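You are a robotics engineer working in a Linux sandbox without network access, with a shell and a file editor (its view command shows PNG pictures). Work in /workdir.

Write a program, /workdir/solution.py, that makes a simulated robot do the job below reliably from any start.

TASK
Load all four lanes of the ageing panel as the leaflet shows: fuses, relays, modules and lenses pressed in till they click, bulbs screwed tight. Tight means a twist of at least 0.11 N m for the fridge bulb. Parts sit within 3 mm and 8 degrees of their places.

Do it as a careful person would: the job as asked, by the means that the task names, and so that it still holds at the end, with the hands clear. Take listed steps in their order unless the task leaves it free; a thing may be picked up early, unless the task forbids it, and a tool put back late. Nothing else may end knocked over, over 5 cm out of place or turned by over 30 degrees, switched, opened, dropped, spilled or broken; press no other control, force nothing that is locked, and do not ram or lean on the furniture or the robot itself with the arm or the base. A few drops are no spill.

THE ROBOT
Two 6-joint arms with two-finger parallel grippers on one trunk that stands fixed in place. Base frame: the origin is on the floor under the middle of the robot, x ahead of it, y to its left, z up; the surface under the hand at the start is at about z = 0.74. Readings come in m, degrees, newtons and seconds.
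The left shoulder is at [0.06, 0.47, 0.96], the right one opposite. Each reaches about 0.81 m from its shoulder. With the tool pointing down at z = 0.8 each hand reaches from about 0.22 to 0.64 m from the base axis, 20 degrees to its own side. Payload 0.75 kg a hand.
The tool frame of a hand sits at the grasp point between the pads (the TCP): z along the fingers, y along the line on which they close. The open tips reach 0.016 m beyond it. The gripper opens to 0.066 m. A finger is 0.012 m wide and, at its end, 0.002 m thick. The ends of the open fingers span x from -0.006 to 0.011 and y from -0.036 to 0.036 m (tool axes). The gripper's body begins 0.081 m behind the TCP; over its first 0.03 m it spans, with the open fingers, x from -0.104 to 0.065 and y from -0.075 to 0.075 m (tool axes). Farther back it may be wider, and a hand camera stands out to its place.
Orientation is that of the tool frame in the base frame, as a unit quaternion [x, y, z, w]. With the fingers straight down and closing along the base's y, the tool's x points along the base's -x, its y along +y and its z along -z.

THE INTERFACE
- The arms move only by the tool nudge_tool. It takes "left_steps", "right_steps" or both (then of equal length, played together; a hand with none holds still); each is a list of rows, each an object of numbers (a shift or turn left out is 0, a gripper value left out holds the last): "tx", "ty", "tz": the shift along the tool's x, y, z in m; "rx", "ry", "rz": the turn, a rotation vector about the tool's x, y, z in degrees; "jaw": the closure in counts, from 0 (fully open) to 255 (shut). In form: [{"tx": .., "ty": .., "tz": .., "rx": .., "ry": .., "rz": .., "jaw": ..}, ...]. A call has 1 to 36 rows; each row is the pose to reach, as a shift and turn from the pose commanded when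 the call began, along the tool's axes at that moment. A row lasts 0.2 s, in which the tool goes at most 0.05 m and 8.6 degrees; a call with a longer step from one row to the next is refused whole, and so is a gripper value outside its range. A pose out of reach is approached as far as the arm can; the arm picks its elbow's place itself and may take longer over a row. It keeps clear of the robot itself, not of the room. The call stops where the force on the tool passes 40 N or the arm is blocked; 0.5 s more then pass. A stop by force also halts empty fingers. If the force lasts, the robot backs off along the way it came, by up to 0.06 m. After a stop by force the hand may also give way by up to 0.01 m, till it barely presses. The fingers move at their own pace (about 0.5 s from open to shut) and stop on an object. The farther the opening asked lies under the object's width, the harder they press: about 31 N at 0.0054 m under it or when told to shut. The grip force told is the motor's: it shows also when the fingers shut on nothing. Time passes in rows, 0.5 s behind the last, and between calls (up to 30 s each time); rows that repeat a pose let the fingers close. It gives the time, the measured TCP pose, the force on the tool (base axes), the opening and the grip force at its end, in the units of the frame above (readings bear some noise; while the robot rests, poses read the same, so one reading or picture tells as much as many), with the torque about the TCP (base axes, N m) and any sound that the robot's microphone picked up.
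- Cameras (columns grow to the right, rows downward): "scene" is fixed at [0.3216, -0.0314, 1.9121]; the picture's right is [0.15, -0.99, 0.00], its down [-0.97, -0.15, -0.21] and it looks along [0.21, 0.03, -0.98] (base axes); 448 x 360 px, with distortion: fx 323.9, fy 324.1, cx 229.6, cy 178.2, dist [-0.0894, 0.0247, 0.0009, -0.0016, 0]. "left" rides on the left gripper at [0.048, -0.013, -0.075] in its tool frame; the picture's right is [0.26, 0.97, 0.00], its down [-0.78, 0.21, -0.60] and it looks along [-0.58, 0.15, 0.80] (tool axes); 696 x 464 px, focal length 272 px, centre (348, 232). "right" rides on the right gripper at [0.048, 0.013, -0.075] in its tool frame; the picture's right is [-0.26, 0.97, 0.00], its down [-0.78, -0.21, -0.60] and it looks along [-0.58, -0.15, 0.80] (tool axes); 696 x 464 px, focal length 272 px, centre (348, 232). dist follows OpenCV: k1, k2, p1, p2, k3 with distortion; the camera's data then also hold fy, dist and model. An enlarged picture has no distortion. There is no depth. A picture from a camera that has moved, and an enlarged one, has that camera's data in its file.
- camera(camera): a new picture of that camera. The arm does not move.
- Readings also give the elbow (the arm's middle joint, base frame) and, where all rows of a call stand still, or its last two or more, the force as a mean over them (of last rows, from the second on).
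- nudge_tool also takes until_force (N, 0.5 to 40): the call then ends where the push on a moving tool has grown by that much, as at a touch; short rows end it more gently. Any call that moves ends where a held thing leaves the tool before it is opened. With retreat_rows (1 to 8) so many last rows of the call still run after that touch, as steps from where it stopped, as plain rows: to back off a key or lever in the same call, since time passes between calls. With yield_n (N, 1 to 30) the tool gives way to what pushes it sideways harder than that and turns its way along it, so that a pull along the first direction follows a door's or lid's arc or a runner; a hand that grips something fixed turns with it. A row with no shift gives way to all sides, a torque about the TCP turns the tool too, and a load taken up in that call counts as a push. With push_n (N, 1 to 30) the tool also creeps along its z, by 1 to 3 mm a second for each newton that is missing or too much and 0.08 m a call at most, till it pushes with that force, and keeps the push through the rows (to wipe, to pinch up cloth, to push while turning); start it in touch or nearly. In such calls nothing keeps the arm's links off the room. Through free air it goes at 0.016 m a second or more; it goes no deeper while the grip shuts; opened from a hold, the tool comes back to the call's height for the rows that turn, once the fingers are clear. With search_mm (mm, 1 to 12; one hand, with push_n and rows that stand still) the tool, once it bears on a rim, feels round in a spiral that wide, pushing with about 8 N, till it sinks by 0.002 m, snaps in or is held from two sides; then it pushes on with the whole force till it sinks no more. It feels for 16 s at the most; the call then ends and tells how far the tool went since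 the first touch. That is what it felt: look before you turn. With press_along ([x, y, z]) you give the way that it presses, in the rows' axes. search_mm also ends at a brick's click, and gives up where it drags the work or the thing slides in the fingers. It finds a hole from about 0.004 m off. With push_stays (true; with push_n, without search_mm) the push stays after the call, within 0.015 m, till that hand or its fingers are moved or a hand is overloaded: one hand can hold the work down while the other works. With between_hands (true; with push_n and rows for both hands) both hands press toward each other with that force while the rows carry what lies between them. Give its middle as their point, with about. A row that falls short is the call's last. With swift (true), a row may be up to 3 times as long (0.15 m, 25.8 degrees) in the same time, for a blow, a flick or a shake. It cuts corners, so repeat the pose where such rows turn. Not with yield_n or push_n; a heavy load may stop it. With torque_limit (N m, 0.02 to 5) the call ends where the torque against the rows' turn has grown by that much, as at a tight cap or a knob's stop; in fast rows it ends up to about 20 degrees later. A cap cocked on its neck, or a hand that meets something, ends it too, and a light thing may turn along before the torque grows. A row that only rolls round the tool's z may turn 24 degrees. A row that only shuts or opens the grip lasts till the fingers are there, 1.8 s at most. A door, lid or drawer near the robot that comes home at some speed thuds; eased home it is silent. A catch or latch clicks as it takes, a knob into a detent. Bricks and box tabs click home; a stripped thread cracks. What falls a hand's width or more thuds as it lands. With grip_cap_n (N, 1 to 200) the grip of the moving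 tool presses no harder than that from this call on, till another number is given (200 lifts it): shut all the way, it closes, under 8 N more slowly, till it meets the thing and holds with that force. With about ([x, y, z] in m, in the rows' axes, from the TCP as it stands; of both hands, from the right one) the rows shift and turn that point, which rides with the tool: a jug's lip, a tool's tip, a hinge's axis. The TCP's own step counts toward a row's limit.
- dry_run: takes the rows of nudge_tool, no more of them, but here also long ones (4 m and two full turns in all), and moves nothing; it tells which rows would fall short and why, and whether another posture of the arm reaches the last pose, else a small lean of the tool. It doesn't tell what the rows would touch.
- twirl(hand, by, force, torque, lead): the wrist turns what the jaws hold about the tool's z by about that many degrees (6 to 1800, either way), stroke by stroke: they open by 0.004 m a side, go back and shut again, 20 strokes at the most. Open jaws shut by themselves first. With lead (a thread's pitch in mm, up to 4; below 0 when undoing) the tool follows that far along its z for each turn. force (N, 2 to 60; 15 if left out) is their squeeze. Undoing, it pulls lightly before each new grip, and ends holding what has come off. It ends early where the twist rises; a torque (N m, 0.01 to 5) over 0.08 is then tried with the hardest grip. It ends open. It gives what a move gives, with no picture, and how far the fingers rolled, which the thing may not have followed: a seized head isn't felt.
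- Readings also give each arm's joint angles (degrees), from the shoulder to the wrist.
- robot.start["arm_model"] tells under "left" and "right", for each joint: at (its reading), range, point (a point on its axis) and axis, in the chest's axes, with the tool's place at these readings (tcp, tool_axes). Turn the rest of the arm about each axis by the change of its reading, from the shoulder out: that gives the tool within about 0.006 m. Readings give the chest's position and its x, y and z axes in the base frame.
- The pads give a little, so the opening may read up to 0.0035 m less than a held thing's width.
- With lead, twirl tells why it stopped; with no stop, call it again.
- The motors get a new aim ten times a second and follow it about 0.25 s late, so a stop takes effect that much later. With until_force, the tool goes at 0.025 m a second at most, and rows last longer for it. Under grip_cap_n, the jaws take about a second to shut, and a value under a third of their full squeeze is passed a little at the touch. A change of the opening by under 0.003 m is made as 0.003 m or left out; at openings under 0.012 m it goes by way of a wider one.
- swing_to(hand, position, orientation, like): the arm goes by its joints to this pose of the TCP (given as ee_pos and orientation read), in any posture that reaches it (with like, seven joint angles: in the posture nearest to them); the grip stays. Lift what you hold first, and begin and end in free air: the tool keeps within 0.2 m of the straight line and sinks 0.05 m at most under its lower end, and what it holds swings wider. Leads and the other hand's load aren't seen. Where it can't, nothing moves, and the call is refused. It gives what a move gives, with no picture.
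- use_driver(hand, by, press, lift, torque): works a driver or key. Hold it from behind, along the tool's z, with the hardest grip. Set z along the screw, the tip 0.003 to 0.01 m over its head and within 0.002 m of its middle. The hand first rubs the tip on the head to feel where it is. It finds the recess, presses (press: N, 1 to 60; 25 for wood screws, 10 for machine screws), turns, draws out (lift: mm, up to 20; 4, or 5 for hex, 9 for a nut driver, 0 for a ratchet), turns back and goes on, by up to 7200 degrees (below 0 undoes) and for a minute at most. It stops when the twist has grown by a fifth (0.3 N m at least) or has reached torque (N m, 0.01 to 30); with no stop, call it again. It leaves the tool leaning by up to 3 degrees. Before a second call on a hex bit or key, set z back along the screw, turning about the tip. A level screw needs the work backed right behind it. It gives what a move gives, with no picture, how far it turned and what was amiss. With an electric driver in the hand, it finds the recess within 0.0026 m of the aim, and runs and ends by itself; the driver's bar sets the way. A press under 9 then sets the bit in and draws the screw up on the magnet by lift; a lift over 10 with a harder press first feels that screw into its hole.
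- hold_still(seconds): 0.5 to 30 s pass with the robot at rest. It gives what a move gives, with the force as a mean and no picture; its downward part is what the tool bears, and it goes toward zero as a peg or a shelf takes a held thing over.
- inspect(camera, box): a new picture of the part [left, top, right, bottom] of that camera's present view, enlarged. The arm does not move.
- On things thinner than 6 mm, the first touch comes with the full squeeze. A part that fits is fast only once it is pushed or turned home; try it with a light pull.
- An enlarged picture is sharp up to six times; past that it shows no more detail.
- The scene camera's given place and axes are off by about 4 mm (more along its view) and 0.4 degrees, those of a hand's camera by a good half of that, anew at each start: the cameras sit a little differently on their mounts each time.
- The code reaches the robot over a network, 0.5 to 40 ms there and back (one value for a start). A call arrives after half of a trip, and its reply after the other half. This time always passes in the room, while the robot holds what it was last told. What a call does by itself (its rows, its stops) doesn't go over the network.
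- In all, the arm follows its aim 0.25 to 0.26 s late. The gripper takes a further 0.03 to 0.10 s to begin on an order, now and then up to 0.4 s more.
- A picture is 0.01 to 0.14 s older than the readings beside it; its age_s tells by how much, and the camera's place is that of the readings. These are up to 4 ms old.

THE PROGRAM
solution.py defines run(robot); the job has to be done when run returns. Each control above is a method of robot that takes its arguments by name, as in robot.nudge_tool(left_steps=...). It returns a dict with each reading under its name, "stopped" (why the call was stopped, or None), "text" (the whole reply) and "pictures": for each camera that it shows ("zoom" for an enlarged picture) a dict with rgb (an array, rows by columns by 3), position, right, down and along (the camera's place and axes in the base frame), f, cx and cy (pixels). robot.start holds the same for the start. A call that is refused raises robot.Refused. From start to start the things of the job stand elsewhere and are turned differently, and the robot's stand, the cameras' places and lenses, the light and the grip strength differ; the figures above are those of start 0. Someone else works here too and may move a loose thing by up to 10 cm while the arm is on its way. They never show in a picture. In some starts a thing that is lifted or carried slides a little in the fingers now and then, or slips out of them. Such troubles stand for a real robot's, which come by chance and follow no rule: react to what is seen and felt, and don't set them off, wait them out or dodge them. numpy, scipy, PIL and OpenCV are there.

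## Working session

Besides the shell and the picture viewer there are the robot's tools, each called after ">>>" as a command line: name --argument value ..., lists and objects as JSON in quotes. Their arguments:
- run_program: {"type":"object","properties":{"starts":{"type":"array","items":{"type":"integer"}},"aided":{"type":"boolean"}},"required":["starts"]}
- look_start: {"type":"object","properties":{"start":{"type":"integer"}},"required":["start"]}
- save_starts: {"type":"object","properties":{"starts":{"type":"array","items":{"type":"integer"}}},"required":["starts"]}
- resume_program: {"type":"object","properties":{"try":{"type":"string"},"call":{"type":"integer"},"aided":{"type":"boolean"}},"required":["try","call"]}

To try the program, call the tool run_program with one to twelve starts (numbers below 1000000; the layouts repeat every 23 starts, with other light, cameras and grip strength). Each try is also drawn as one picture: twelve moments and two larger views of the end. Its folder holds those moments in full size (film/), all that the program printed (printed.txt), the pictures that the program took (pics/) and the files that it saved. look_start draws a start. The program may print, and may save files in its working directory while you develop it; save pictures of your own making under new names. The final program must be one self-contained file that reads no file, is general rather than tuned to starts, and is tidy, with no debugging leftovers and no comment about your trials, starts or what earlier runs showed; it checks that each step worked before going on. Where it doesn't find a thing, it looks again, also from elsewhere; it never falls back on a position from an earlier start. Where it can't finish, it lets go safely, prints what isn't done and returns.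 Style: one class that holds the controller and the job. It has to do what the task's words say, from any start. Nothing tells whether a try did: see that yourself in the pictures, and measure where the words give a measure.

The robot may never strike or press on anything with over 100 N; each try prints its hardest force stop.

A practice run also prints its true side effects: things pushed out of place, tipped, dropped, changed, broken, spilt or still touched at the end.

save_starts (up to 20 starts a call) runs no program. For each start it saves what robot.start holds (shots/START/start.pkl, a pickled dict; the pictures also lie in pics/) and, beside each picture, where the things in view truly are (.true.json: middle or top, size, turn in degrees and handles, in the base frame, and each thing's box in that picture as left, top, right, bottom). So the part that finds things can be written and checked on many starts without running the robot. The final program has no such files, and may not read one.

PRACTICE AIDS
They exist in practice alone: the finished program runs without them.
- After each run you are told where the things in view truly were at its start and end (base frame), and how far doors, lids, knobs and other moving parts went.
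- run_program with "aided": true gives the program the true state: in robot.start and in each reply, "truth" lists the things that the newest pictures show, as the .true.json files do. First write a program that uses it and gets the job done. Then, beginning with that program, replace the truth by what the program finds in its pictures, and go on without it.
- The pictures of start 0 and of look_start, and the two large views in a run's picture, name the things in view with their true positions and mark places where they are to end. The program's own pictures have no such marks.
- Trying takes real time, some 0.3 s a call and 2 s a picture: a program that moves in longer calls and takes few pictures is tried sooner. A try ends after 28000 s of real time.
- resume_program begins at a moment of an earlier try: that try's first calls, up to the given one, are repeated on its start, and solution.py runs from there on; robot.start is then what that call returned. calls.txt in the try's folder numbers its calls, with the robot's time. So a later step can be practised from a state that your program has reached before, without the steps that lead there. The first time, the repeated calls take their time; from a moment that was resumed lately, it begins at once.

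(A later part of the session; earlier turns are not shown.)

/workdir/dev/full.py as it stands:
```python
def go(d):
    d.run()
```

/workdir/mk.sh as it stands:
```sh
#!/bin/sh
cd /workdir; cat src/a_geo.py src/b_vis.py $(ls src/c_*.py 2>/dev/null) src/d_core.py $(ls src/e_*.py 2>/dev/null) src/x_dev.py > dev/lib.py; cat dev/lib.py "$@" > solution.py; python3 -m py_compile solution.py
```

View /workdir/v/a.png

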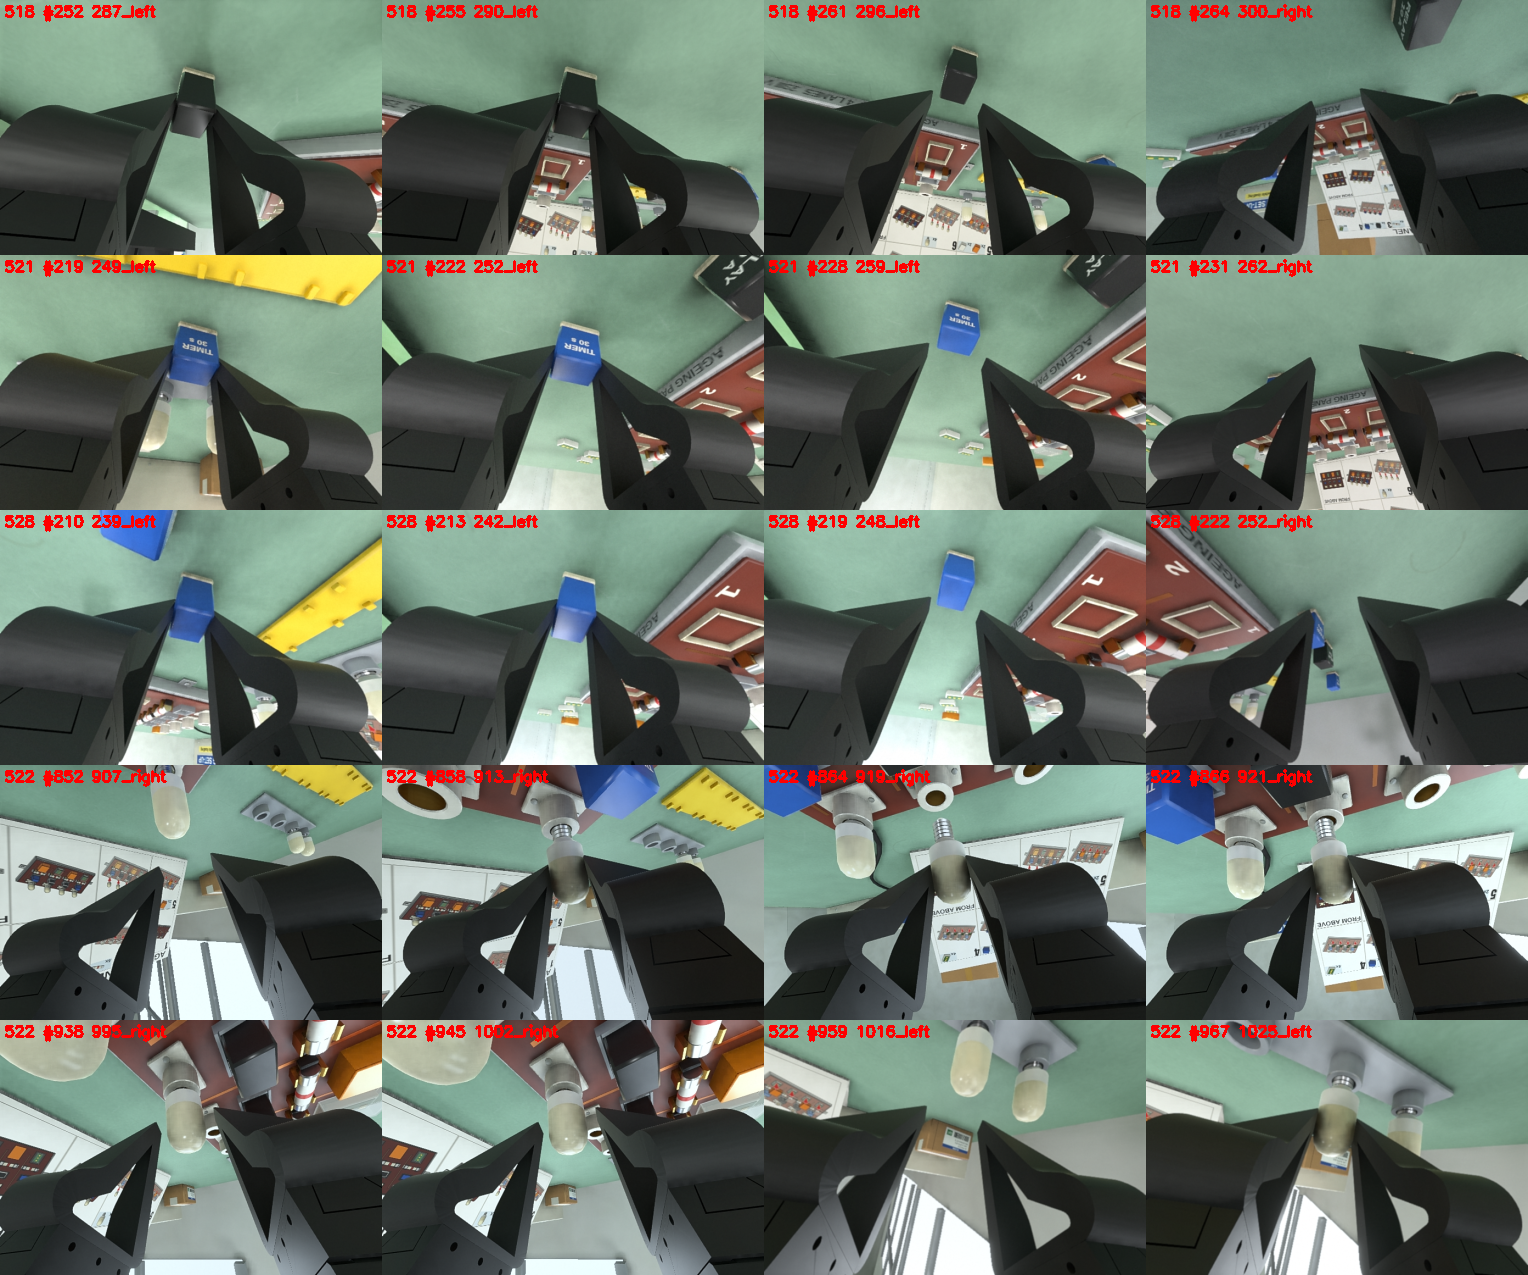

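```bash
cd /workdir && cat > solution.py <<'EOF'
def run(robot):
    print(robot.start["text"])
    robot.camera(camera="scene")
    robot.camera(camera="right")
EOF
```

```text
(no output)
```

>>> resume_program --try "052_start522" --call 851

```text
start 522: the program ran to its end; ended at 1297 s after 2 calls; force stops 0; side effects: none; picture: runs/053_start522/film.png
truly, at the start (base frame, m): banded fuse middle [0.541, 0.314, 0.753], turned 7.0 degrees; banded fuse middle [0.549, 0.256, 0.753], turned 7.0 degrees; banded fuse middle [0.556, 0.201, 0.753], turned 7.0 degrees; banded fuse middle [0.563, 0.141, 0.753], turned 7.0 degrees; blue relay middle [0.364, 0.18, 0.758], turned -97.0 degrees; black relay middle [0.423, 0.207, 0.758], turned -113.0 degrees; black relay middle [0.397, 0.115, 0.758], turned -124.0 degrees; blue relay middle [0.48, 0.214, 0.758], turned -103.0 degrees; chip module middle [0.463, -0.329, 0.746], turned -69.0 degrees; chip module middle [0.381, -0.327, 0.746], turned -124.0 degrees; chip module middle [0.485, -0.429, 0.746], turned -89.0 degrees; chip module middle [0.361, -0.437, 0.746], turned -104.0 degrees; clear lens middle [0.577, -0.313, 0.751], turned -75.0 degrees; orange lens middle [0.509, -0.487, 0.751], turned -114.0 degrees; clear lens middle [0.572, -0.412, 0.751], turned -99.0 degrees; orange lens middle [0.718, -0.495, 0.751], turned -55.0 degrees
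truly, at the end (base frame, m): banded fuse middle [0.521, 0.005, 0.775], turned -90.0 degrees; banded fuse middle [0.521, -0.064, 0.775], turned -90.0 degrees; banded fuse middle [0.521, -0.136, 0.775], turned -90.0 degrees; banded fuse middle [0.521, -0.205, 0.775], turned -90.0 degrees; blue relay middle [0.563, -0.204, 0.783], turned 91.0 degrees; black relay middle [0.563, -0.066, 0.783], turned 89.0 degrees; black relay middle [0.563, -0.136, 0.783], turned 91.0 degrees; blue relay middle [0.563, 0.006, 0.783], turned 90.0 degrees; chip module middle [0.469, 0.005, 0.771], turned 90.0 degrees; clear lens middle [0.469, 0.005, 0.776], turned -90.0 degrees; orange lens middle [0.469, -0.065, 0.776], turned 90.0 degrees; clear lens middle [0.469, -0.135, 0.776], turned 90.0 degrees; orange lens middle [0.469, -0.205, 0.776], turned -90.0 degrees; fridge bulb middle [0.629, 0.362, 0.776], turned -90.0 degrees; fridge bulb middle [0.63, 0.304, 0.776], turned -90.0 degrees; fridge bulb middle [0.611, 0.005, 0.808], turned -150.0 degrees
time: 1297.3
left_ee_pos: [0.3015, 0.4246, 0.9308]
left_orientation: [0.065, 0.998, -0.004, 0.005]
left_force: [4.0, -0.8, -1.3]
left_moment: [-0.06, -0.15, -0.02]
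left_grip_width: 0.0363
left_grip_force: 0.0
left_joint angles: [10.3, -15.8, 0.0, 132.4, 0.5, 62.8, 2.7]
left_elbow: [0.0359, 0.4741, 1.265]
right_ee_pos: [0.6068, -0.0009, 0.8837]
right_orientation: [-0.338, 0.849, 0.164, 0.372]
right_force: [0.0, 0.1, 1.8]
right_moment: [-0.08, 0.17, 0.04]
right_grip_width: 0.0363
right_grip_force: 0.1
right_joint angles: [39.4, 55.1, 0.0, 47.5, 9.2, 30.0, -10.1]
right_elbow: [0.2768, -0.2919, 1.0831]
right joints allow a turn about the tool's z of: [180.0, -160.0]
chest position: [0.0001, 0.0, 0.96]
chest axes: [[1.0, 0.0, 0.0], [0.0, 1.0, 0.0], [0.0, 0.0, 1.0]]
```

```bash
cd /workdir && cp dev/final_052.py solution.py && ls -d runs/053* && cat runs/053*/printed.txt && ls runs/053*/pics
```

```text
runs/053_start522
time: 1297.3
left_ee_pos: [0.3015, 0.4246, 0.9308]
left_orientation: [0.065, 0.998, -0.004, 0.005]
left_force: [4.0, -0.8, -1.3]
left_moment: [-0.06, -0.15, -0.02]
left_grip_width: 0.0363
left_grip_force: 0.0
left_joint angles: [10.3, -15.8, 0.0, 132.4, 0.5, 62.8, 2.7]
left_elbow: [0.0359, 0.4741, 1.265]
right_ee_pos: [0.6068, -0.0009, 0.8837]
right_orientation: [-0.338, 0.849, 0.164, 0.372]
right_force: [0.0, 0.1, 1.8]
right_moment: [-0.08, 0.17, 0.04]
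right_grip_width: 0.0363
right_grip_force: 0.1
right_joint angles: [39.4, 55.1, 0.0, 47.5, 9.2, 30.0, -10.1]
right_elbow: [0.2768, -0.2919, 1.0831]
right joints allow a turn about the tool's z of: [180.0, -160.0]
chest position: [0.0001, 0.0, 0.96]
chest axes: [[1.0, 0.0, 0.0], [0.0, 1.0, 0.0], [0.0, 0.0, 1.0]]
908_scene.json
908_scene.png
909_right.json
909_right.png
```

```bash
cd /workdir && cat > solution.py <<'EOF'
def run(robot):
    print("\n".join(l for l in robot.start["text"].split("\n") if not l.startswith(("left", "chest"))))
    robot.camera(camera="right")
EOF
```

```text
(no output)
```

>>> resume_program --try "052_start522" --call 860

```text
start 522: the program ran to its end; ended at 1307 s after 1 calls; force stops 1, the hardest at 40 N; side effects: age bulb2 is still touched; picture: runs/054_start522/film.png
truly, at the start (base frame, m): banded fuse middle [0.541, 0.314, 0.753], turned 7.0 degrees; banded fuse middle [0.549, 0.256, 0.753], turned 7.0 degrees; banded fuse middle [0.556, 0.201, 0.753], turned 7.0 degrees; banded fuse middle [0.563, 0.141, 0.753], turned 7.0 degrees; blue relay middle [0.364, 0.18, 0.758], turned -97.0 degrees; black relay middle [0.423, 0.207, 0.758], turned -113.0 degrees; black relay middle [0.397, 0.115, 0.758], turned -124.0 degrees; blue relay middle [0.48, 0.214, 0.758], turned -103.0 degrees; chip module middle [0.463, -0.329, 0.746], turned -69.0 degrees; chip module middle [0.381, -0.327, 0.746], turned -124.0 degrees; chip module middle [0.485, -0.429, 0.746], turned -89.0 degrees; chip module middle [0.361, -0.437, 0.746], turned -104.0 degrees; clear lens middle [0.577, -0.313, 0.751], turned -75.0 degrees; orange lens middle [0.509, -0.487, 0.751], turned -114.0 degrees; clear lens middle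 [0.572, -0.412, 0.751], turned -99.0 degrees; orange lens middle [0.718, -0.495, 0.751], turned -55.0 degrees
truly, at the end (base frame, m): banded fuse middle [0.521, 0.005, 0.775], turned -90.0 degrees; banded fuse middle [0.521, -0.064, 0.775], turned -90.0 degrees; banded fuse middle [0.521, -0.205, 0.775], turned -90.0 degrees; blue relay middle [0.563, -0.204, 0.783], turned 91.0 degrees; black relay middle [0.563, -0.066, 0.783], turned 89.0 degrees; blue relay middle [0.563, 0.006, 0.783], turned 90.0 degrees; chip module middle [0.469, 0.005, 0.771], turned 90.0 degrees; chip module middle [0.469, -0.135, 0.771], turned -90.0 degrees; clear lens middle [0.469, 0.005, 0.776], turned -90.0 degrees; orange lens middle [0.469, -0.065, 0.776], turned 90.0 degrees; clear lens middle [0.469, -0.135, 0.776], turned 90.0 degrees; fridge bulb middle [0.629, 0.362, 0.776], turned -90.0 degrees; fridge bulb middle [0.63, 0.304, 0.776], turned -90.0 degrees; fridge bulb middle [0.611, 0.005, 0.817], turned -147.0 degrees; fridge bulb middle [0.611, -0.205, 0.799], turned 149.0 degrees; fuse rest middle [0.552, 0.225, 0.745], turned -83.0 degrees
time: 1306.6
right_ee_pos: [0.6121, -0.0063, 0.8456]
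right_orientation: [-0.436, 0.801, 0.204, 0.356]
right_force: [-2.9, -1.7, 1.8]
right_moment: [-0.08, 0.11, 0.12]
right_grip_width: 0.0236
right_grip_force: 20.3
right_joint angles: [35.4, 60.8, 0.0, 43.9, 31.9, 33.5, -41.9]
right_elbow: [0.2968, -0.3009, 1.0541]
right joints allow a turn about the tool's z of: [210.0, -130.0]
stops so far: 1, the hardest at 40 N
stopped in row 3 (right hand): the force on the tool passed its limit at 40 N (the readings are from after the stop); the commanded pose is now the measured one
```

```bash
cd /workdir && cp dev/final_052.py solution.py
```

```text
(no output)
```

```bash
cd /workdir && head -30 dev/final_052.py && ./mk.sh dev/full.py
```

```text
"""Loads the four lanes of the ageing panel: fuses, relays, modules, lenses and bulbs."""
from types import SimpleNamespace as Record

import cv2
import numpy as np
from scipy.spatial import ConvexHull
from scipy.spatial.transform import Rotation

MM = 1e-3
DEG = np.pi / 180
UP = np.array([0.0, 0.0, 1.0])
TABLE_Z = 0.74


# ---------------------------------------------------------------- poses

def rx(a):
    c, s = np.cos(a), np.sin(a)
    return np.array([[1, 0, 0], [0, c, -s], [0, s, c]])


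def ry(a):
    c, s = np.cos(a), np.sin(a)
    return np.array([[c, 0, s], [0, 1, 0], [-s, 0, c]])


def rz(a):
    c, s = np.cos(a), np.sin(a)
    return np.array([[c, -s, 0], [s, c, 0], [0, 0, 1]])
```

>>> run_program --starts '[1529,1530,1531,1532,1533,1534,1535,1536,1537,1538,1539,1540]' --aided false

```text
start 1529: the program ran to its end; ended at 1967 s after 1169 calls; force stops 0; side effects: none; picture: runs/055_start1529/film.png
truly, at the start (base frame, m): banded fuse middle [0.554, 0.309, 0.753], turned -4.0 degrees; banded fuse middle [0.55, 0.251, 0.753], turned -4.0 degrees; banded fuse middle [0.546, 0.196, 0.753], turned -4.0 degrees; banded fuse middle [0.542, 0.136, 0.753], turned -4.0 degrees; blue relay middle [0.405, 0.307, 0.758], turned -60.0 degrees; black relay middle [0.396, 0.107, 0.758], turned -120.0 degrees; black relay middle [0.466, 0.102, 0.758], turned -69.0 degrees; blue relay middle [0.383, 0.229, 0.758], turned -94.0 degrees; chip module middle [0.519, -0.334, 0.746], turned -125.0 degrees; chip module middle [0.422, -0.335, 0.746], turned -51.0 degrees; chip module middle [0.448, -0.434, 0.746], turned -56.0 degrees; chip module middle [0.491, -0.531, 0.746], turned -60.0 degrees; clear lens middle [0.657, -0.321, 0.751], turned -110.0 degrees; orange lens middle [0.671, -0.479, 0.751], turned -124.0 degrees; clear lens middle [0.662, -0.395, 0.751], turned -109.0 degrees; orange lens middle [0.584, -0.549, 0.751], turned -80.0 degrees
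truly, at the end (base frame, m): banded fuse middle [0.521, 0.004, 0.775], turned -90.0 degrees; banded fuse middle [0.521, -0.065, 0.775], turned -90.0 degrees; banded fuse middle [0.521, -0.136, 0.775], turned -90.0 degrees; banded fuse middle [0.521, -0.205, 0.775], turned -90.0 degrees; blue relay middle [0.563, 0.006, 0.783], turned -90.0 degrees; black relay middle [0.563, -0.066, 0.783], turned 89.0 degrees; black relay middle [0.563, -0.135, 0.782], turned -91.0 degrees; blue relay middle [0.563, -0.205, 0.783], turned -88.0 degrees; chip module middle [0.469, 0.005, 0.771], turned 90.0 degrees; chip module middle [0.469, -0.135, 0.771], turned -90.0 degrees; clear lens middle [0.469, 0.005, 0.776], turned 91.0 degrees; orange lens middle [0.469, -0.065, 0.776], turned 89.0 degrees; clear lens middle [0.469, -0.135, 0.776], turned 90.0 degrees; orange lens middle [0.469, -0.205, 0.776], turned -90.0 degrees; fridge bulb middle [0.611, 0.005, 0.799], turned -151.0 degrees; fridge bulb middle [0.611, -0.065, 0.799], turned 163.0 degrees
All four lanes are loaded.

start 1530: the program ran to its end; ended at 2019 s after 1241 calls; force stops 0; side effects: none; picture: runs/055_start1530/film.png
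truly, at the start (base frame, m): banded fuse middle [0.557, 0.295, 0.753], turned 2.0 degrees; banded fuse middle [0.558, 0.237, 0.753], turned 2.0 degrees; banded fuse middle [0.56, 0.181, 0.753], turned 2.0 degrees; banded fuse middle [0.562, 0.121, 0.753], turned 2.0 degrees; blue relay middle [0.415, 0.172, 0.758], turned -110.0 degrees; black relay middle [0.364, 0.137, 0.758], turned -121.0 degrees; black relay middle [0.493, 0.171, 0.758], turned -95.0 degrees; blue relay middle [0.428, 0.235, 0.758], turned -105.0 degrees; chip module middle [0.444, -0.331, 0.746], turned -56.0 degrees; chip module middle [0.51, -0.392, 0.746], turned -96.0 degrees; chip module middle [0.418, -0.482, 0.746], turned -71.0 degrees; chip module middle [0.395, -0.404, 0.746], turned -80.0 degrees; clear lens middle [0.658, -0.318, 0.751], turned -67.0 degrees; orange lens middle [0.673, -0.494, 0.751], turned -96.0 degrees; clear lens middle [0.572, -0.337, 0.751], turned -81.0 degrees; orange lens middle [0.588, -0.463, 0.751], turned -95.0 degrees
truly, at the end (base frame, m): banded fuse middle [0.521, 0.006, 0.775], turned -90.0 degrees; banded fuse middle [0.521, -0.065, 0.775], turned -90.0 degrees; banded fuse middle [0.521, -0.135, 0.775], turned -90.0 degrees; banded fuse middle [0.521, -0.205, 0.775], turned -90.0 degrees; blue relay middle [0.563, -0.205, 0.782], turned -90.0 degrees; black relay middle [0.563, -0.135, 0.782], turned 90.0 degrees; black relay middle [0.563, -0.065, 0.782], turned -92.0 degrees; blue relay middle [0.563, 0.006, 0.783], turned 91.0 degrees; chip module middle [0.469, 0.005, 0.771], turned -90.0 degrees; chip module middle [0.469, -0.135, 0.771], turned -90.0 degrees; clear lens middle [0.469, 0.005, 0.776], turned -91.0 degrees; orange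 lens middle [0.469, -0.065, 0.776], turned -90.0 degrees; clear lens middle [0.469, -0.135, 0.776], turned -91.0 degrees; orange lens middle [0.469, -0.205, 0.776], turned -90.0 degrees; fridge bulb middle [0.611, 0.005, 0.799], turned -59.0 degrees; fridge bulb middle [0.611, -0.065, 0.799], turned -177.0 degrees
All four lanes are loaded.

start 1531: the program ran to its end; ended at 2158 s after 1295 calls; force stops 0; side effects: none; picture: runs/055_start1531/film.png
truly, at the start (base frame, m): banded fuse middle [0.575, 0.34, 0.753], turned -5.0 degrees; banded fuse middle [0.57, 0.282, 0.753], turned -5.0 degrees; banded fuse middle [0.565, 0.227, 0.753], turned -5.0 degrees; banded fuse middle [0.56, 0.167, 0.753], turned -5.0 degrees; blue relay middle [0.38, 0.298, 0.758], turned -109.0 degrees; black relay middle [0.395, 0.122, 0.758], turned -110.0 degrees; black relay middle [0.498, 0.109, 0.758], turned -102.0 degrees; blue relay middle [0.373, 0.222, 0.758], turned -90.0 degrees; chip module middle [0.441, -0.303, 0.746], turned -89.0 degrees; chip module middle [0.402, -0.377, 0.746], turned -119.0 degrees; chip module middle [0.495, -0.379, 0.746], turned -122.0 degrees; chip module middle [0.466, -0.529, 0.746], turned -104.0 degrees; clear lens middle [0.575, -0.322, 0.751], turned -115.0 degrees; orange lens middle [0.497, -0.464, 0.751], turned -52.0 degrees; clear lens middle [0.667, -0.308, 0.751], turned -103.0 degrees; orange lens middle [0.683, -0.451, 0.751], turned -60.0 degrees
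truly, at the end (base frame, m): banded fuse middle [0.521, 0.005, 0.775], turned -90.0 degrees; banded fuse middle [0.521, -0.066, 0.775], turned -90.0 degrees; banded fuse middle [0.521, -0.136, 0.775], turned -90.0 degrees; banded fuse middle [0.521, -0.204, 0.775], turned -90.0 degrees; blue relay middle [0.563, 0.006, 0.783], turned 90.0 degrees; black relay middle [0.563, -0.065, 0.783], turned 89.0 degrees; black relay middle [0.563, -0.135, 0.783], turned -91.0 degrees; blue relay middle [0.563, -0.205, 0.783], turned -89.0 degrees; chip module middle [0.469, 0.005, 0.771], turned -89.0 degrees; chip module middle [0.469, -0.135, 0.771], turned 90.0 degrees; clear lens middle [0.469, 0.005, 0.776], turned 89.0 degrees; orange lens middle [0.469, -0.065, 0.776], turned -91.0 degrees; clear lens middle [0.469, -0.135, 0.776], turned 90.0 degrees; orange lens middle [0.469, -0.205, 0.776], turned -90.0 degrees; fridge bulb middle [0.611, 0.005, 0.799], turned -89.0 degrees; fridge bulb middle [0.611, -0.065, 0.799], turned -179.0 degrees
All four lanes are loaded.

start 1532: the program ran to its end; ended at 2027 s after 1282 calls; force stops 0; side effects: none; picture: runs/055_start1532/film.png
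truly, at the start (base frame, m): banded fuse middle [0.574, 0.308, 0.753], turned -4.0 degrees; banded fuse middle [0.57, 0.25, 0.753], turned -4.0 degrees; banded fuse middle [0.566, 0.194, 0.753], turned -4.0 degrees; banded fuse middle [0.562, 0.134, 0.753], turned -4.0 degrees; blue relay middle [0.358, 0.17, 0.758], turned -55.0 degrees; black relay middle [0.409, 0.13, 0.758], turned -95.0 degrees; black relay middle [0.492, 0.164, 0.758], turned -110.0 degrees; blue relay middle [0.412, 0.229, 0.758], turned -57.0 degrees; chip module middle [0.486, -0.309, 0.746], turned -86.0 degrees; chip module middle [0.39, -0.373, 0.746], turned -94.0 degrees; chip module middle [0.514, -0.443, 0.746], turned -94.0 degrees; chip module middle [0.493, -0.533, 0.746], turned -104.0 degrees; clear lens middle [0.595, -0.328, 0.751], turned -56.0 degrees; orange lens middle [0.516, -0.383, 0.751], turned -83.0 degrees; clear lens middle [0.677, -0.362, 0.751], turned -101.0 degrees; orange lens middle [0.568, -0.558, 0.751], turned -74.0 degrees
truly, at the end (base frame, m): banded fuse middle [0.521, 0.005, 0.775], turned -90.0 degrees; banded fuse middle [0.521, -0.066, 0.775], turned -90.0 degrees; banded fuse middle [0.521, -0.135, 0.775], turned -90.0 degrees; banded fuse middle [0.521, -0.205, 0.775], turned -90.0 degrees; blue relay middle [0.563, -0.205, 0.782], turned -89.0 degrees; black relay middle [0.562, -0.135, 0.783], turned -89.0 degrees; black relay middle [0.563, -0.065, 0.783], turned 89.0 degrees; blue relay middle [0.563, 0.006, 0.783], turned -90.0 degrees; chip module middle [0.469, 0.005, 0.771], turned -90.0 degrees; chip module middle [0.469, -0.135, 0.771], turned -90.0 degrees; clear lens middle [0.469, 0.005, 0.776], turned -90.0 degrees; orange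 lens middle [0.469, -0.065, 0.776], turned -91.0 degrees; clear lens middle [0.469, -0.135, 0.776], turned -91.0 degrees; orange lens middle [0.469, -0.205, 0.776], turned -90.0 degrees; fridge bulb middle [0.611, 0.005, 0.799], turned -164.0 degrees; fridge bulb middle [0.611, -0.065, 0.799], turned 168.0 degrees
All four lanes are loaded.

start 1533: the program ran to its end; ended at 2033 s after 1214 calls; force stops 0; side effects: none; picture: runs/055_start1533/film.png
truly, at the start (base frame, m): banded fuse middle [0.538, 0.33, 0.753], turned 0.0 degrees; banded fuse middle [0.539, 0.272, 0.753], turned 0.0 degrees; banded fuse middle [0.539, 0.216, 0.753], turned 0.0 degrees; banded fuse middle [0.539, 0.156, 0.753], turned 0.0 degrees; blue relay middle [0.365, 0.26, 0.758], turned -123.0 degrees; black relay middle [0.429, 0.171, 0.758], turned -101.0 degrees; black relay middle [0.382, 0.037, 0.758], turned -103.0 degrees; blue relay middle [0.599, 0.259, 0.758], turned -96.0 degrees; chip module middle [0.512, -0.308, 0.746], turned -112.0 degrees; chip module middle [0.376, -0.316, 0.746], turned -116.0 degrees; chip module middle [0.463, -0.378, 0.746], turned -97.0 degrees; chip module middle [0.463, -0.453, 0.746], turned -109.0 degrees; clear lens middle [0.632, -0.296, 0.751], turned -95.0 degrees; orange lens middle [0.723, -0.467, 0.751], turned -60.0 degrees; clear lens middle [0.628, -0.401, 0.751], turned -102.0 degrees; orange lens middle [0.583, -0.529, 0.751], turned -69.0 degrees
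truly, at the end (base frame, m): banded fuse middle [0.521, 0.006, 0.775], turned -90.0 degrees; banded fuse middle [0.521, -0.065, 0.775], turned -90.0 degrees; banded fuse middle [0.521, -0.135, 0.775], turned -90.0 degrees; banded fuse middle [0.521, -0.205, 0.775], turned -90.0 degrees; blue relay middle [0.563, 0.006, 0.783], turned 91.0 degrees; black relay middle [0.564, -0.065, 0.783], turned -91.0 degrees; black relay middle [0.563, -0.135, 0.783], turned -89.0 degrees; blue relay middle [0.563, -0.205, 0.782], turned -89.0 degrees; chip module middle [0.469, 0.005, 0.771], turned 90.0 degrees; chip module middle [0.469, -0.135, 0.771], turned 90.0 degrees; clear lens middle [0.469, 0.005, 0.776], turned -91.0 degrees; orange lens middle [0.469, -0.065, 0.776], turned -90.0 degrees; clear lens middle [0.469, -0.135, 0.776], turned -90.0 degrees; orange lens middle [0.469, -0.205, 0.776], turned -90.0 degrees; fridge bulb middle [0.611, 0.005, 0.799], turned -63.0 degrees; fridge bulb middle [0.611, -0.065, 0.799], turned -154.0 degrees
All four lanes are loaded.

start 1534: the program ran to its end; ended at 1998 s after 1197 calls; force stops 0; side effects: none; picture: runs/055_start1534/film.png
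truly, at the start (base frame, m): banded fuse middle [0.541, 0.314, 0.753], turned 7.0 degrees; banded fuse middle [0.549, 0.256, 0.753], turned 7.0 degrees; banded fuse middle [0.556, 0.201, 0.753], turned 7.0 degrees; banded fuse middle [0.563, 0.141, 0.753], turned 7.0 degrees; blue relay middle [0.364, 0.18, 0.758], turned -97.0 degrees; black relay middle [0.423, 0.207, 0.758], turned -113.0 degrees; black relay middle [0.397, 0.115, 0.758], turned -124.0 degrees; blue relay middle [0.48, 0.214, 0.758], turned -103.0 degrees; chip module middle [0.463, -0.329, 0.746], turned -69.0 degrees; chip module middle [0.381, -0.327, 0.746], turned -124.0 degrees; chip module middle [0.485, -0.429, 0.746], turned -89.0 degrees; chip module middle [0.361, -0.437, 0.746], turned -104.0 degrees; clear lens middle [0.577, -0.313, 0.751], turned -75.0 degrees; orange lens middle [0.509, -0.487, 0.751], turned -114.0 degrees; clear lens middle [0.572, -0.412, 0.751], turned -99.0 degrees; orange lens middle [0.718, -0.495, 0.751], turned -55.0 degrees
truly, at the end (base frame, m): banded fuse middle [0.521, 0.006, 0.775], turned -90.0 degrees; banded fuse middle [0.521, -0.065, 0.775], turned -90.0 degrees; banded fuse middle [0.521, -0.136, 0.775], turned -90.0 degrees; banded fuse middle [0.521, -0.205, 0.775], turned -90.0 degrees; blue relay middle [0.563, -0.205, 0.782], turned -91.0 degrees; black relay middle [0.562, -0.065, 0.783], turned -91.0 degrees; black relay middle [0.563, -0.135, 0.782], turned 91.0 degrees; blue relay middle [0.563, 0.005, 0.782], turned 91.0 degrees; chip module middle [0.469, 0.005, 0.771], turned 90.0 degrees; chip module middle [0.469, -0.135, 0.771], turned -90.0 degrees; clear lens middle [0.469, 0.005, 0.776], turned -90.0 degrees; orange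 lens middle [0.469, -0.065, 0.776], turned 90.0 degrees; clear lens middle [0.469, -0.135, 0.776], turned 90.0 degrees; orange lens middle [0.469, -0.205, 0.776], turned -91.0 degrees; fridge bulb middle [0.611, 0.005, 0.799], turned -89.0 degrees; fridge bulb middle [0.611, -0.065, 0.799], turned 168.0 degrees
All four lanes are loaded.

start 1535: the program ran to its end; ended at 1889 s after 1122 calls; force stops 0; side effects: none; picture: runs/055_start1535/film.png
truly, at the start (base frame, m): banded fuse middle [0.582, 0.291, 0.753], turned -4.0 degrees; banded fuse middle [0.578, 0.233, 0.753], turned -4.0 degrees; banded fuse middle [0.574, 0.178, 0.753], turned -4.0 degrees; banded fuse middle [0.57, 0.118, 0.753], turned -4.0 degrees; blue relay middle [0.387, 0.261, 0.758], turned -98.0 degrees; black relay middle [0.375, 0.054, 0.758], turned -55.0 degrees; black relay middle [0.429, 0.095, 0.758], turned -88.0 degrees; blue relay middle [0.346, 0.155, 0.758], turned -128.0 degrees; chip module middle [0.519, -0.34, 0.746], turned -84.0 degrees; chip module middle [0.448, -0.334, 0.746], turned -116.0 degrees; chip module middle [0.428, -0.483, 0.746], turned -110.0 degrees; chip module middle [0.469, -0.531, 0.746], turned -88.0 degrees; clear lens middle [0.659, -0.325, 0.751], turned -105.0 degrees; orange lens middle [0.502, -0.421, 0.751], turned -125.0 degrees; clear lens middle [0.652, -0.404, 0.751], turned -82.0 degrees; orange lens middle [0.698, -0.556, 0.751], turned -124.0 degrees
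truly, at the end (base frame, m): banded fuse middle [0.521, 0.005, 0.775], turned -90.0 degrees; banded fuse middle [0.521, -0.066, 0.775], turned -90.0 degrees; banded fuse middle [0.521, -0.136, 0.775], turned -90.0 degrees; banded fuse middle [0.521, -0.206, 0.775], turned -90.0 degrees; blue relay middle [0.563, 0.006, 0.783], turned 91.0 degrees; black relay middle [0.563, -0.135, 0.782], turned -91.0 degrees; black relay middle [0.563, -0.065, 0.782], turned -88.0 degrees; blue relay middle [0.563, -0.205, 0.782], turned 91.0 degrees; chip module middle [0.469, 0.005, 0.771], turned 90.0 degrees; chip module middle [0.469, -0.135, 0.771], turned 90.0 degrees; clear lens middle [0.469, 0.005, 0.776], turned 90.0 degrees; orange lens middle [0.469, -0.065, 0.776], turned 90.0 degrees; clear lens middle [0.469, -0.135, 0.776], turned -90.0 degrees; orange lens middle [0.469, -0.205, 0.776], turned 90.0 degrees; fridge bulb middle [0.611, 0.005, 0.799], turned -47.0 degrees; fridge bulb middle [0.611, -0.065, 0.799], turned -160.0 degrees
All four lanes are loaded.

start 1536: the program ran to its end; ended at 1979 s after 1216 calls; force stops 1, the hardest at 40 N; side effects: none; picture: runs/055_start1536/film.png
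truly, at the start (base frame, m): banded fuse middle [0.599, 0.32, 0.753], turned 2.0 degrees; banded fuse middle [0.601, 0.262, 0.753], turned 2.0 degrees; banded fuse middle [0.603, 0.206, 0.753], turned 2.0 degrees; banded fuse middle [0.605, 0.146, 0.753], turned 2.0 degrees; blue relay middle [0.368, 0.303, 0.758], turned -88.0 degrees; black relay middle [0.368, 0.149, 0.758], turned -126.0 degrees; black relay middle [0.375, 0.06, 0.758], turned -113.0 degrees; blue relay middle [0.371, 0.209, 0.758], turned -97.0 degrees; chip module middle [0.528, -0.324, 0.746], turned -89.0 degrees; chip module middle [0.41, -0.299, 0.746], turned -110.0 degrees; chip module middle [0.404, -0.415, 0.746], turned -70.0 degrees; chip module middle [0.394, -0.516, 0.746], turned -129.0 degrees; clear lens middle [0.515, -0.382, 0.751], turned -81.0 degrees; orange lens middle [0.696, -0.374, 0.751], turned -69.0 degrees; clear lens middle [0.599, -0.409, 0.751], turned -90.0 degrees; orange lens middle [0.558, -0.519, 0.751], turned -118.0 degrees
truly, at the end (base frame, m): banded fuse middle [0.521, 0.005, 0.775], turned -90.0 degrees; banded fuse middle [0.521, -0.066, 0.775], turned -90.0 degrees; banded fuse middle [0.521, -0.135, 0.775], turned -90.0 degrees; banded fuse middle [0.521, -0.205, 0.775], turned -90.0 degrees; blue relay middle [0.563, 0.006, 0.783], turned -90.0 degrees; black relay middle [0.563, -0.065, 0.782], turned 89.0 degrees; black relay middle [0.563, -0.135, 0.783], turned 89.0 degrees; blue relay middle [0.563, -0.205, 0.782], turned -90.0 degrees; chip module middle [0.469, 0.005, 0.771], turned 90.0 degrees; chip module middle [0.469, -0.135, 0.771], turned -90.0 degrees; clear lens middle [0.469, 0.005, 0.776], turned -90.0 degrees; orange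 lens middle [0.469, -0.065, 0.776], turned -91.0 degrees; clear lens middle [0.469, -0.135, 0.776], turned -90.0 degrees; orange lens middle [0.469, -0.205, 0.776], turned 90.0 degrees; fridge bulb middle [0.611, 0.005, 0.799], turned -147.0 degrees; fridge bulb middle [0.611, -0.065, 0.799], turned -178.0 degrees
All four lanes are loaded.

start 1537: the program ran to its end; ended at 1983 s after 1185 calls; force stops 0; side effects: none; picture: runs/055_start1537/film.png
truly, at the start (base frame, m): banded fuse middle [0.552, 0.303, 0.753], turned -1.0 degrees; banded fuse middle [0.551, 0.245, 0.753], turned -1.0 degrees; banded fuse middle [0.551, 0.189, 0.753], turned -1.0 degrees; banded fuse middle [0.55, 0.129, 0.753], turned -1.0 degrees; blue relay middle [0.425, 0.251, 0.758], turned -84.0 degrees; black relay middle [0.38, 0.149, 0.758], turned -91.0 degrees; black relay middle [0.617, 0.109, 0.758], turned -91.0 degrees; blue relay middle [0.427, 0.189, 0.758], turned -97.0 degrees; chip module middle [0.386, -0.259, 0.746], turned -74.0 degrees; chip module middle [0.497, -0.387, 0.746], turned -79.0 degrees; chip module middle [0.501, -0.332, 0.746], turned -77.0 degrees; chip module middle [0.415, -0.547, 0.746], turned -103.0 degrees; clear lens middle [0.586, -0.331, 0.751], turned -54.0 degrees; orange lens middle [0.542, -0.468, 0.751], turned -127.0 degrees; clear lens middle [0.703, -0.322, 0.751], turned -113.0 degrees; orange lens middle [0.734, -0.436, 0.751], turned -116.0 degrees
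truly, at the end (base frame, m): banded fuse middle [0.521, 0.005, 0.775], turned -90.0 degrees; banded fuse middle [0.521, -0.065, 0.775], turned -90.0 degrees; banded fuse middle [0.521, -0.135, 0.775], turned -90.0 degrees; banded fuse middle [0.521, -0.206, 0.775], turned -90.0 degrees; blue relay middle [0.563, 0.006, 0.783], turned -90.0 degrees; black relay middle [0.562, -0.064, 0.783], turned -89.0 degrees; black relay middle [0.562, -0.135, 0.783], turned -91.0 degrees; blue relay middle [0.563, -0.205, 0.782], turned 89.0 degrees; chip module middle [0.469, 0.005, 0.771], turned -89.0 degrees; chip module middle [0.469, -0.135, 0.771], turned -90.0 degrees; clear lens middle [0.469, 0.005, 0.776], turned -91.0 degrees; orange lens middle [0.469, -0.065, 0.776], turned 90.0 degrees; clear lens middle [0.469, -0.135, 0.776], turned 90.0 degrees; orange lens middle [0.469, -0.205, 0.776], turned 90.0 degrees; fridge bulb middle [0.611, 0.005, 0.799], turned -87.0 degrees; fridge bulb middle [0.611, -0.065, 0.799], turned 168.0 degrees
All four lanes are loaded.

start 1538: the program ran to its end; ended at 2131 s after 1320 calls; force stops 0; side effects: none; picture: runs/055_start1538/film.png
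truly, at the start (base frame, m): banded fuse middle [0.572, 0.292, 0.753], turned -6.0 degrees; banded fuse middle [0.566, 0.234, 0.753], turned -6.0 degrees; banded fuse middle [0.561, 0.178, 0.753], turned -6.0 degrees; banded fuse middle [0.555, 0.119, 0.753], turned -6.0 degrees; blue relay middle [0.431, 0.307, 0.758], turned -119.0 degrees; black relay middle [0.394, 0.075, 0.758], turned -94.0 degrees; black relay middle [0.35, 0.052, 0.758], turned -64.0 degrees; blue relay middle [0.502, 0.278, 0.758], turned -101.0 degrees; chip module middle [0.511, -0.339, 0.746], turned -106.0 degrees; chip module middle [0.389, -0.279, 0.746], turned -98.0 degrees; chip module middle [0.394, -0.426, 0.746], turned -57.0 degrees; chip module middle [0.525, -0.565, 0.746], turned -126.0 degrees; clear lens middle [0.6, -0.298, 0.751], turned -95.0 degrees; orange lens middle [0.578, -0.45, 0.751], turned -93.0 degrees; clear lens middle [0.703, -0.394, 0.751], turned -108.0 degrees; orange lens middle [0.617, -0.518, 0.751], turned -67.0 degrees
truly, at the end (base frame, m): banded fuse middle [0.521, 0.005, 0.775], turned -90.0 degrees; banded fuse middle [0.521, -0.065, 0.775], turned -90.0 degrees; banded fuse middle [0.521, -0.136, 0.775], turned -90.0 degrees; banded fuse middle [0.521, -0.205, 0.775], turned -90.0 degrees; blue relay middle [0.563, 0.006, 0.783], turned 91.0 degrees; black relay middle [0.562, -0.065, 0.783], turned 89.0 degrees; black relay middle [0.563, -0.135, 0.783], turned -91.0 degrees; blue relay middle [0.563, -0.205, 0.782], turned 90.0 degrees; chip module middle [0.469, 0.005, 0.771], turned 89.0 degrees; chip module middle [0.469, -0.135, 0.771], turned -90.0 degrees; clear lens middle [0.469, 0.005, 0.776], turned 91.0 degrees; orange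 lens middle [0.469, -0.065, 0.776], turned -91.0 degrees; clear lens middle [0.469, -0.135, 0.776], turned 90.0 degrees; orange lens middle [0.469, -0.205, 0.776], turned -90.0 degrees; fridge bulb middle [0.611, 0.005, 0.799], turned -68.0 degrees; fridge bulb middle [0.611, -0.065, 0.799], turned 167.0 degrees
All four lanes are loaded.

start 1539: the program ran to its end; ended at 1956 s after 1170 calls; force stops 0; side effects: none; picture: runs/055_start1539/film.png
truly, at the start (base frame, m): banded fuse middle [0.558, 0.347, 0.753], turned -6.0 degrees; banded fuse middle [0.552, 0.289, 0.753], turned -6.0 degrees; banded fuse middle [0.547, 0.234, 0.753], turned -6.0 degrees; banded fuse middle [0.541, 0.174, 0.753], turned -6.0 degrees; blue relay middle [0.44, 0.186, 0.758], turned -117.0 degrees; black relay middle [0.432, 0.132, 0.758], turned -89.0 degrees; black relay middle [0.465, 0.087, 0.758], turned -91.0 degrees; blue relay middle [0.373, 0.246, 0.758], turned -95.0 degrees; chip module middle [0.384, -0.315, 0.746], turned -56.0 degrees; chip module middle [0.513, -0.358, 0.746], turned -57.0 degrees; chip module middle [0.401, -0.394, 0.746], turned -60.0 degrees; chip module middle [0.461, -0.547, 0.746], turned -97.0 degrees; clear lens middle [0.693, -0.327, 0.751], turned -91.0 degrees; orange lens middle [0.678, -0.394, 0.751], turned -71.0 degrees; clear lens middle [0.593, -0.398, 0.751], turned -100.0 degrees; orange lens middle [0.678, -0.471, 0.751], turned -95.0 degrees
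truly, at the end (base frame, m): banded fuse middle [0.521, 0.005, 0.775], turned -90.0 degrees; banded fuse middle [0.521, -0.066, 0.775], turned -90.0 degrees; banded fuse middle [0.521, -0.135, 0.775], turned -90.0 degrees; banded fuse middle [0.521, -0.205, 0.775], turned -90.0 degrees; blue relay middle [0.563, -0.205, 0.783], turned 91.0 degrees; black relay middle [0.563, -0.065, 0.782], turned -91.0 degrees; black relay middle [0.563, -0.136, 0.783], turned -89.0 degrees; blue relay middle [0.564, 0.006, 0.783], turned -89.0 degrees; chip module middle [0.469, 0.005, 0.771], turned -90.0 degrees; chip module middle [0.469, -0.135, 0.771], turned -90.0 degrees; clear lens middle [0.469, 0.005, 0.776], turned -90.0 degrees; orange lens middle [0.469, -0.065, 0.776], turned -91.0 degrees; clear lens middle [0.469, -0.135, 0.776], turned 90.0 degrees; orange lens middle [0.469, -0.205, 0.776], turned 90.0 degrees; fridge bulb middle [0.611, 0.005, 0.799], turned -166.0 degrees; fridge bulb middle [0.611, -0.065, 0.799], turned -94.0 degrees
All four lanes are loaded.

start 1540: the program ran to its end; ended at 2114 s after 1303 calls; force stops 0; side effects: none; picture: runs/055_start1540/film.png
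truly, at the start (base frame, m): banded fuse middle [0.542, 0.319, 0.753], turned 7.0 degrees; banded fuse middle [0.549, 0.262, 0.753], turned 7.0 degrees; banded fuse middle [0.555, 0.206, 0.753], turned 7.0 degrees; banded fuse middle [0.562, 0.147, 0.753], turned 7.0 degrees; blue relay middle [0.418, 0.254, 0.758], turned -85.0 degrees; black relay middle [0.397, 0.124, 0.758], turned -86.0 degrees; black relay middle [0.448, 0.132, 0.758], turned -87.0 degrees; blue relay middle [0.459, 0.215, 0.758], turned -75.0 degrees; chip module middle [0.427, -0.309, 0.746], turned -83.0 degrees; chip module middle [0.426, -0.39, 0.746], turned -68.0 degrees; chip module middle [0.455, -0.463, 0.746], turned -77.0 degrees; chip module middle [0.37, -0.48, 0.746], turned -94.0 degrees; clear lens middle [0.688, -0.308, 0.751], turned -119.0 degrees; orange lens middle [0.684, -0.462, 0.751], turned -106.0 degrees; clear lens middle [0.715, -0.386, 0.751], turned -80.0 degrees; orange lens middle [0.472, -0.552, 0.751], turned -109.0 degrees
truly, at the end (base frame, m): banded fuse middle [0.521, 0.005, 0.775], turned -90.0 degrees; banded fuse middle [0.521, -0.065, 0.775], turned -90.0 degrees; banded fuse middle [0.521, -0.135, 0.775], turned -90.0 degrees; banded fuse middle [0.521, -0.205, 0.775], turned -90.0 degrees; blue relay middle [0.563, 0.006, 0.783], turned -89.0 degrees; black relay middle [0.562, -0.135, 0.783], turned -89.0 degrees; black relay middle [0.563, -0.065, 0.782], turned -91.0 degrees; blue relay middle [0.563, -0.205, 0.782], turned -89.0 degrees; chip module middle [0.469, 0.005, 0.771], turned -90.0 degrees; chip module middle [0.469, -0.135, 0.771], turned -90.0 degrees; clear lens middle [0.469, 0.005, 0.776], turned -90.0 degrees; orange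 lens middle [0.469, -0.065, 0.776], turned 89.0 degrees; clear lens middle [0.469, -0.135, 0.776], turned -91.0 degrees; orange lens middle [0.469, -0.205, 0.776], turned 90.0 degrees; fridge bulb middle [0.611, 0.005, 0.799], turned -93.0 degrees; fridge bulb middle [0.611, -0.065, 0.799], turned -163.0 degrees
All four lanes are loaded.
```

```bash
cd /workdir && cp dev/final_052.py solution.py && for r in runs/055_*; do echo $r $(grep -c snap $r/dev.txt) $(grep TROUBLE $r/dev.txt|awk '{print $2}') $(cat $r/printed.txt); done; python3 dev/tr.py 55 $(seq 1529 1540) | grep -v "^---"
```

```text
runs/055_start1529 16 All four lanes are loaded.
runs/055_start1530 16 find lens All four lanes are loaded.
runs/055_start1531 16 carry find lens lens All four lanes are loaded.
runs/055_start1532 16 carry All four lanes are loaded.
runs/055_start1533 16 All four lanes are loaded.
runs/055_start1534 16 find All four lanes are loaded.
runs/055_start1535 16 carry All four lanes are loaded.
runs/055_start1536 16 All four lanes are loaded.
runs/055_start1537 16 lens lens find All four lanes are loaded.
runs/055_start1538 16 find All four lanes are loaded.
runs/055_start1539 16 All four lanes are loaded.
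runs/055_start1540 16 find All four lanes are loaded.
blue relay 3: #223l(416,169,758)-113/15>N #237r(348,2,758)2/20>3 T-find #245r(389,87,758)95/35>3
orange lens 3: #493r(668,-499,751)-6/20>3 T-lens
fuse 3: #28l(551,165,753)-5/40>0 #64r(514,2,781)90/41>3 T-carry refused the pose is #150r(515,-209,785)91/21>3
black relay 2: #330l(490,107,758)-102/15>N T-find #337l(576,114,758)-9/25>N #368r(350,0,756)-0/20>2
orange lens 3: #568r(491,-466,751)38/15>3 T-lens
clear lens 2: #596r(569,-324,751)156/5>2 T-lens
fuse 0: #178l(580,309,753)-3/40>0 T-carry #252l(583,310,751)-3/35>0
blue relay 3: #198l(357,175,758)-97/15>N #212r(349,-0,758)-1/15>3 T-find #220r(300,83,758)84/20>3
bulb 1: #789l(660,225,776)15/50>0 #811r(610,6,809)45/49>1 T-carry #828r(609,3,808)31/52>1
orange lens 3: #425r(537,-468,751)143/10>3 T-lens
clear lens 2: #452r(580,-331,751)36/15>2 T-lens
clear lens 2: #544r(697,-321,751)-23/35>N T-find #551r(623,-357,751)-20/10>2
black relay 2: #300r(349,51,758)26/20>2 T-find #307r(274,2,758)27/25>2
clear lens 0: #610r(683,-309,751)-29/35>N #627l(349,-1,751)-90/30>0 T-find #634r(328,52,751)90/35>0
```

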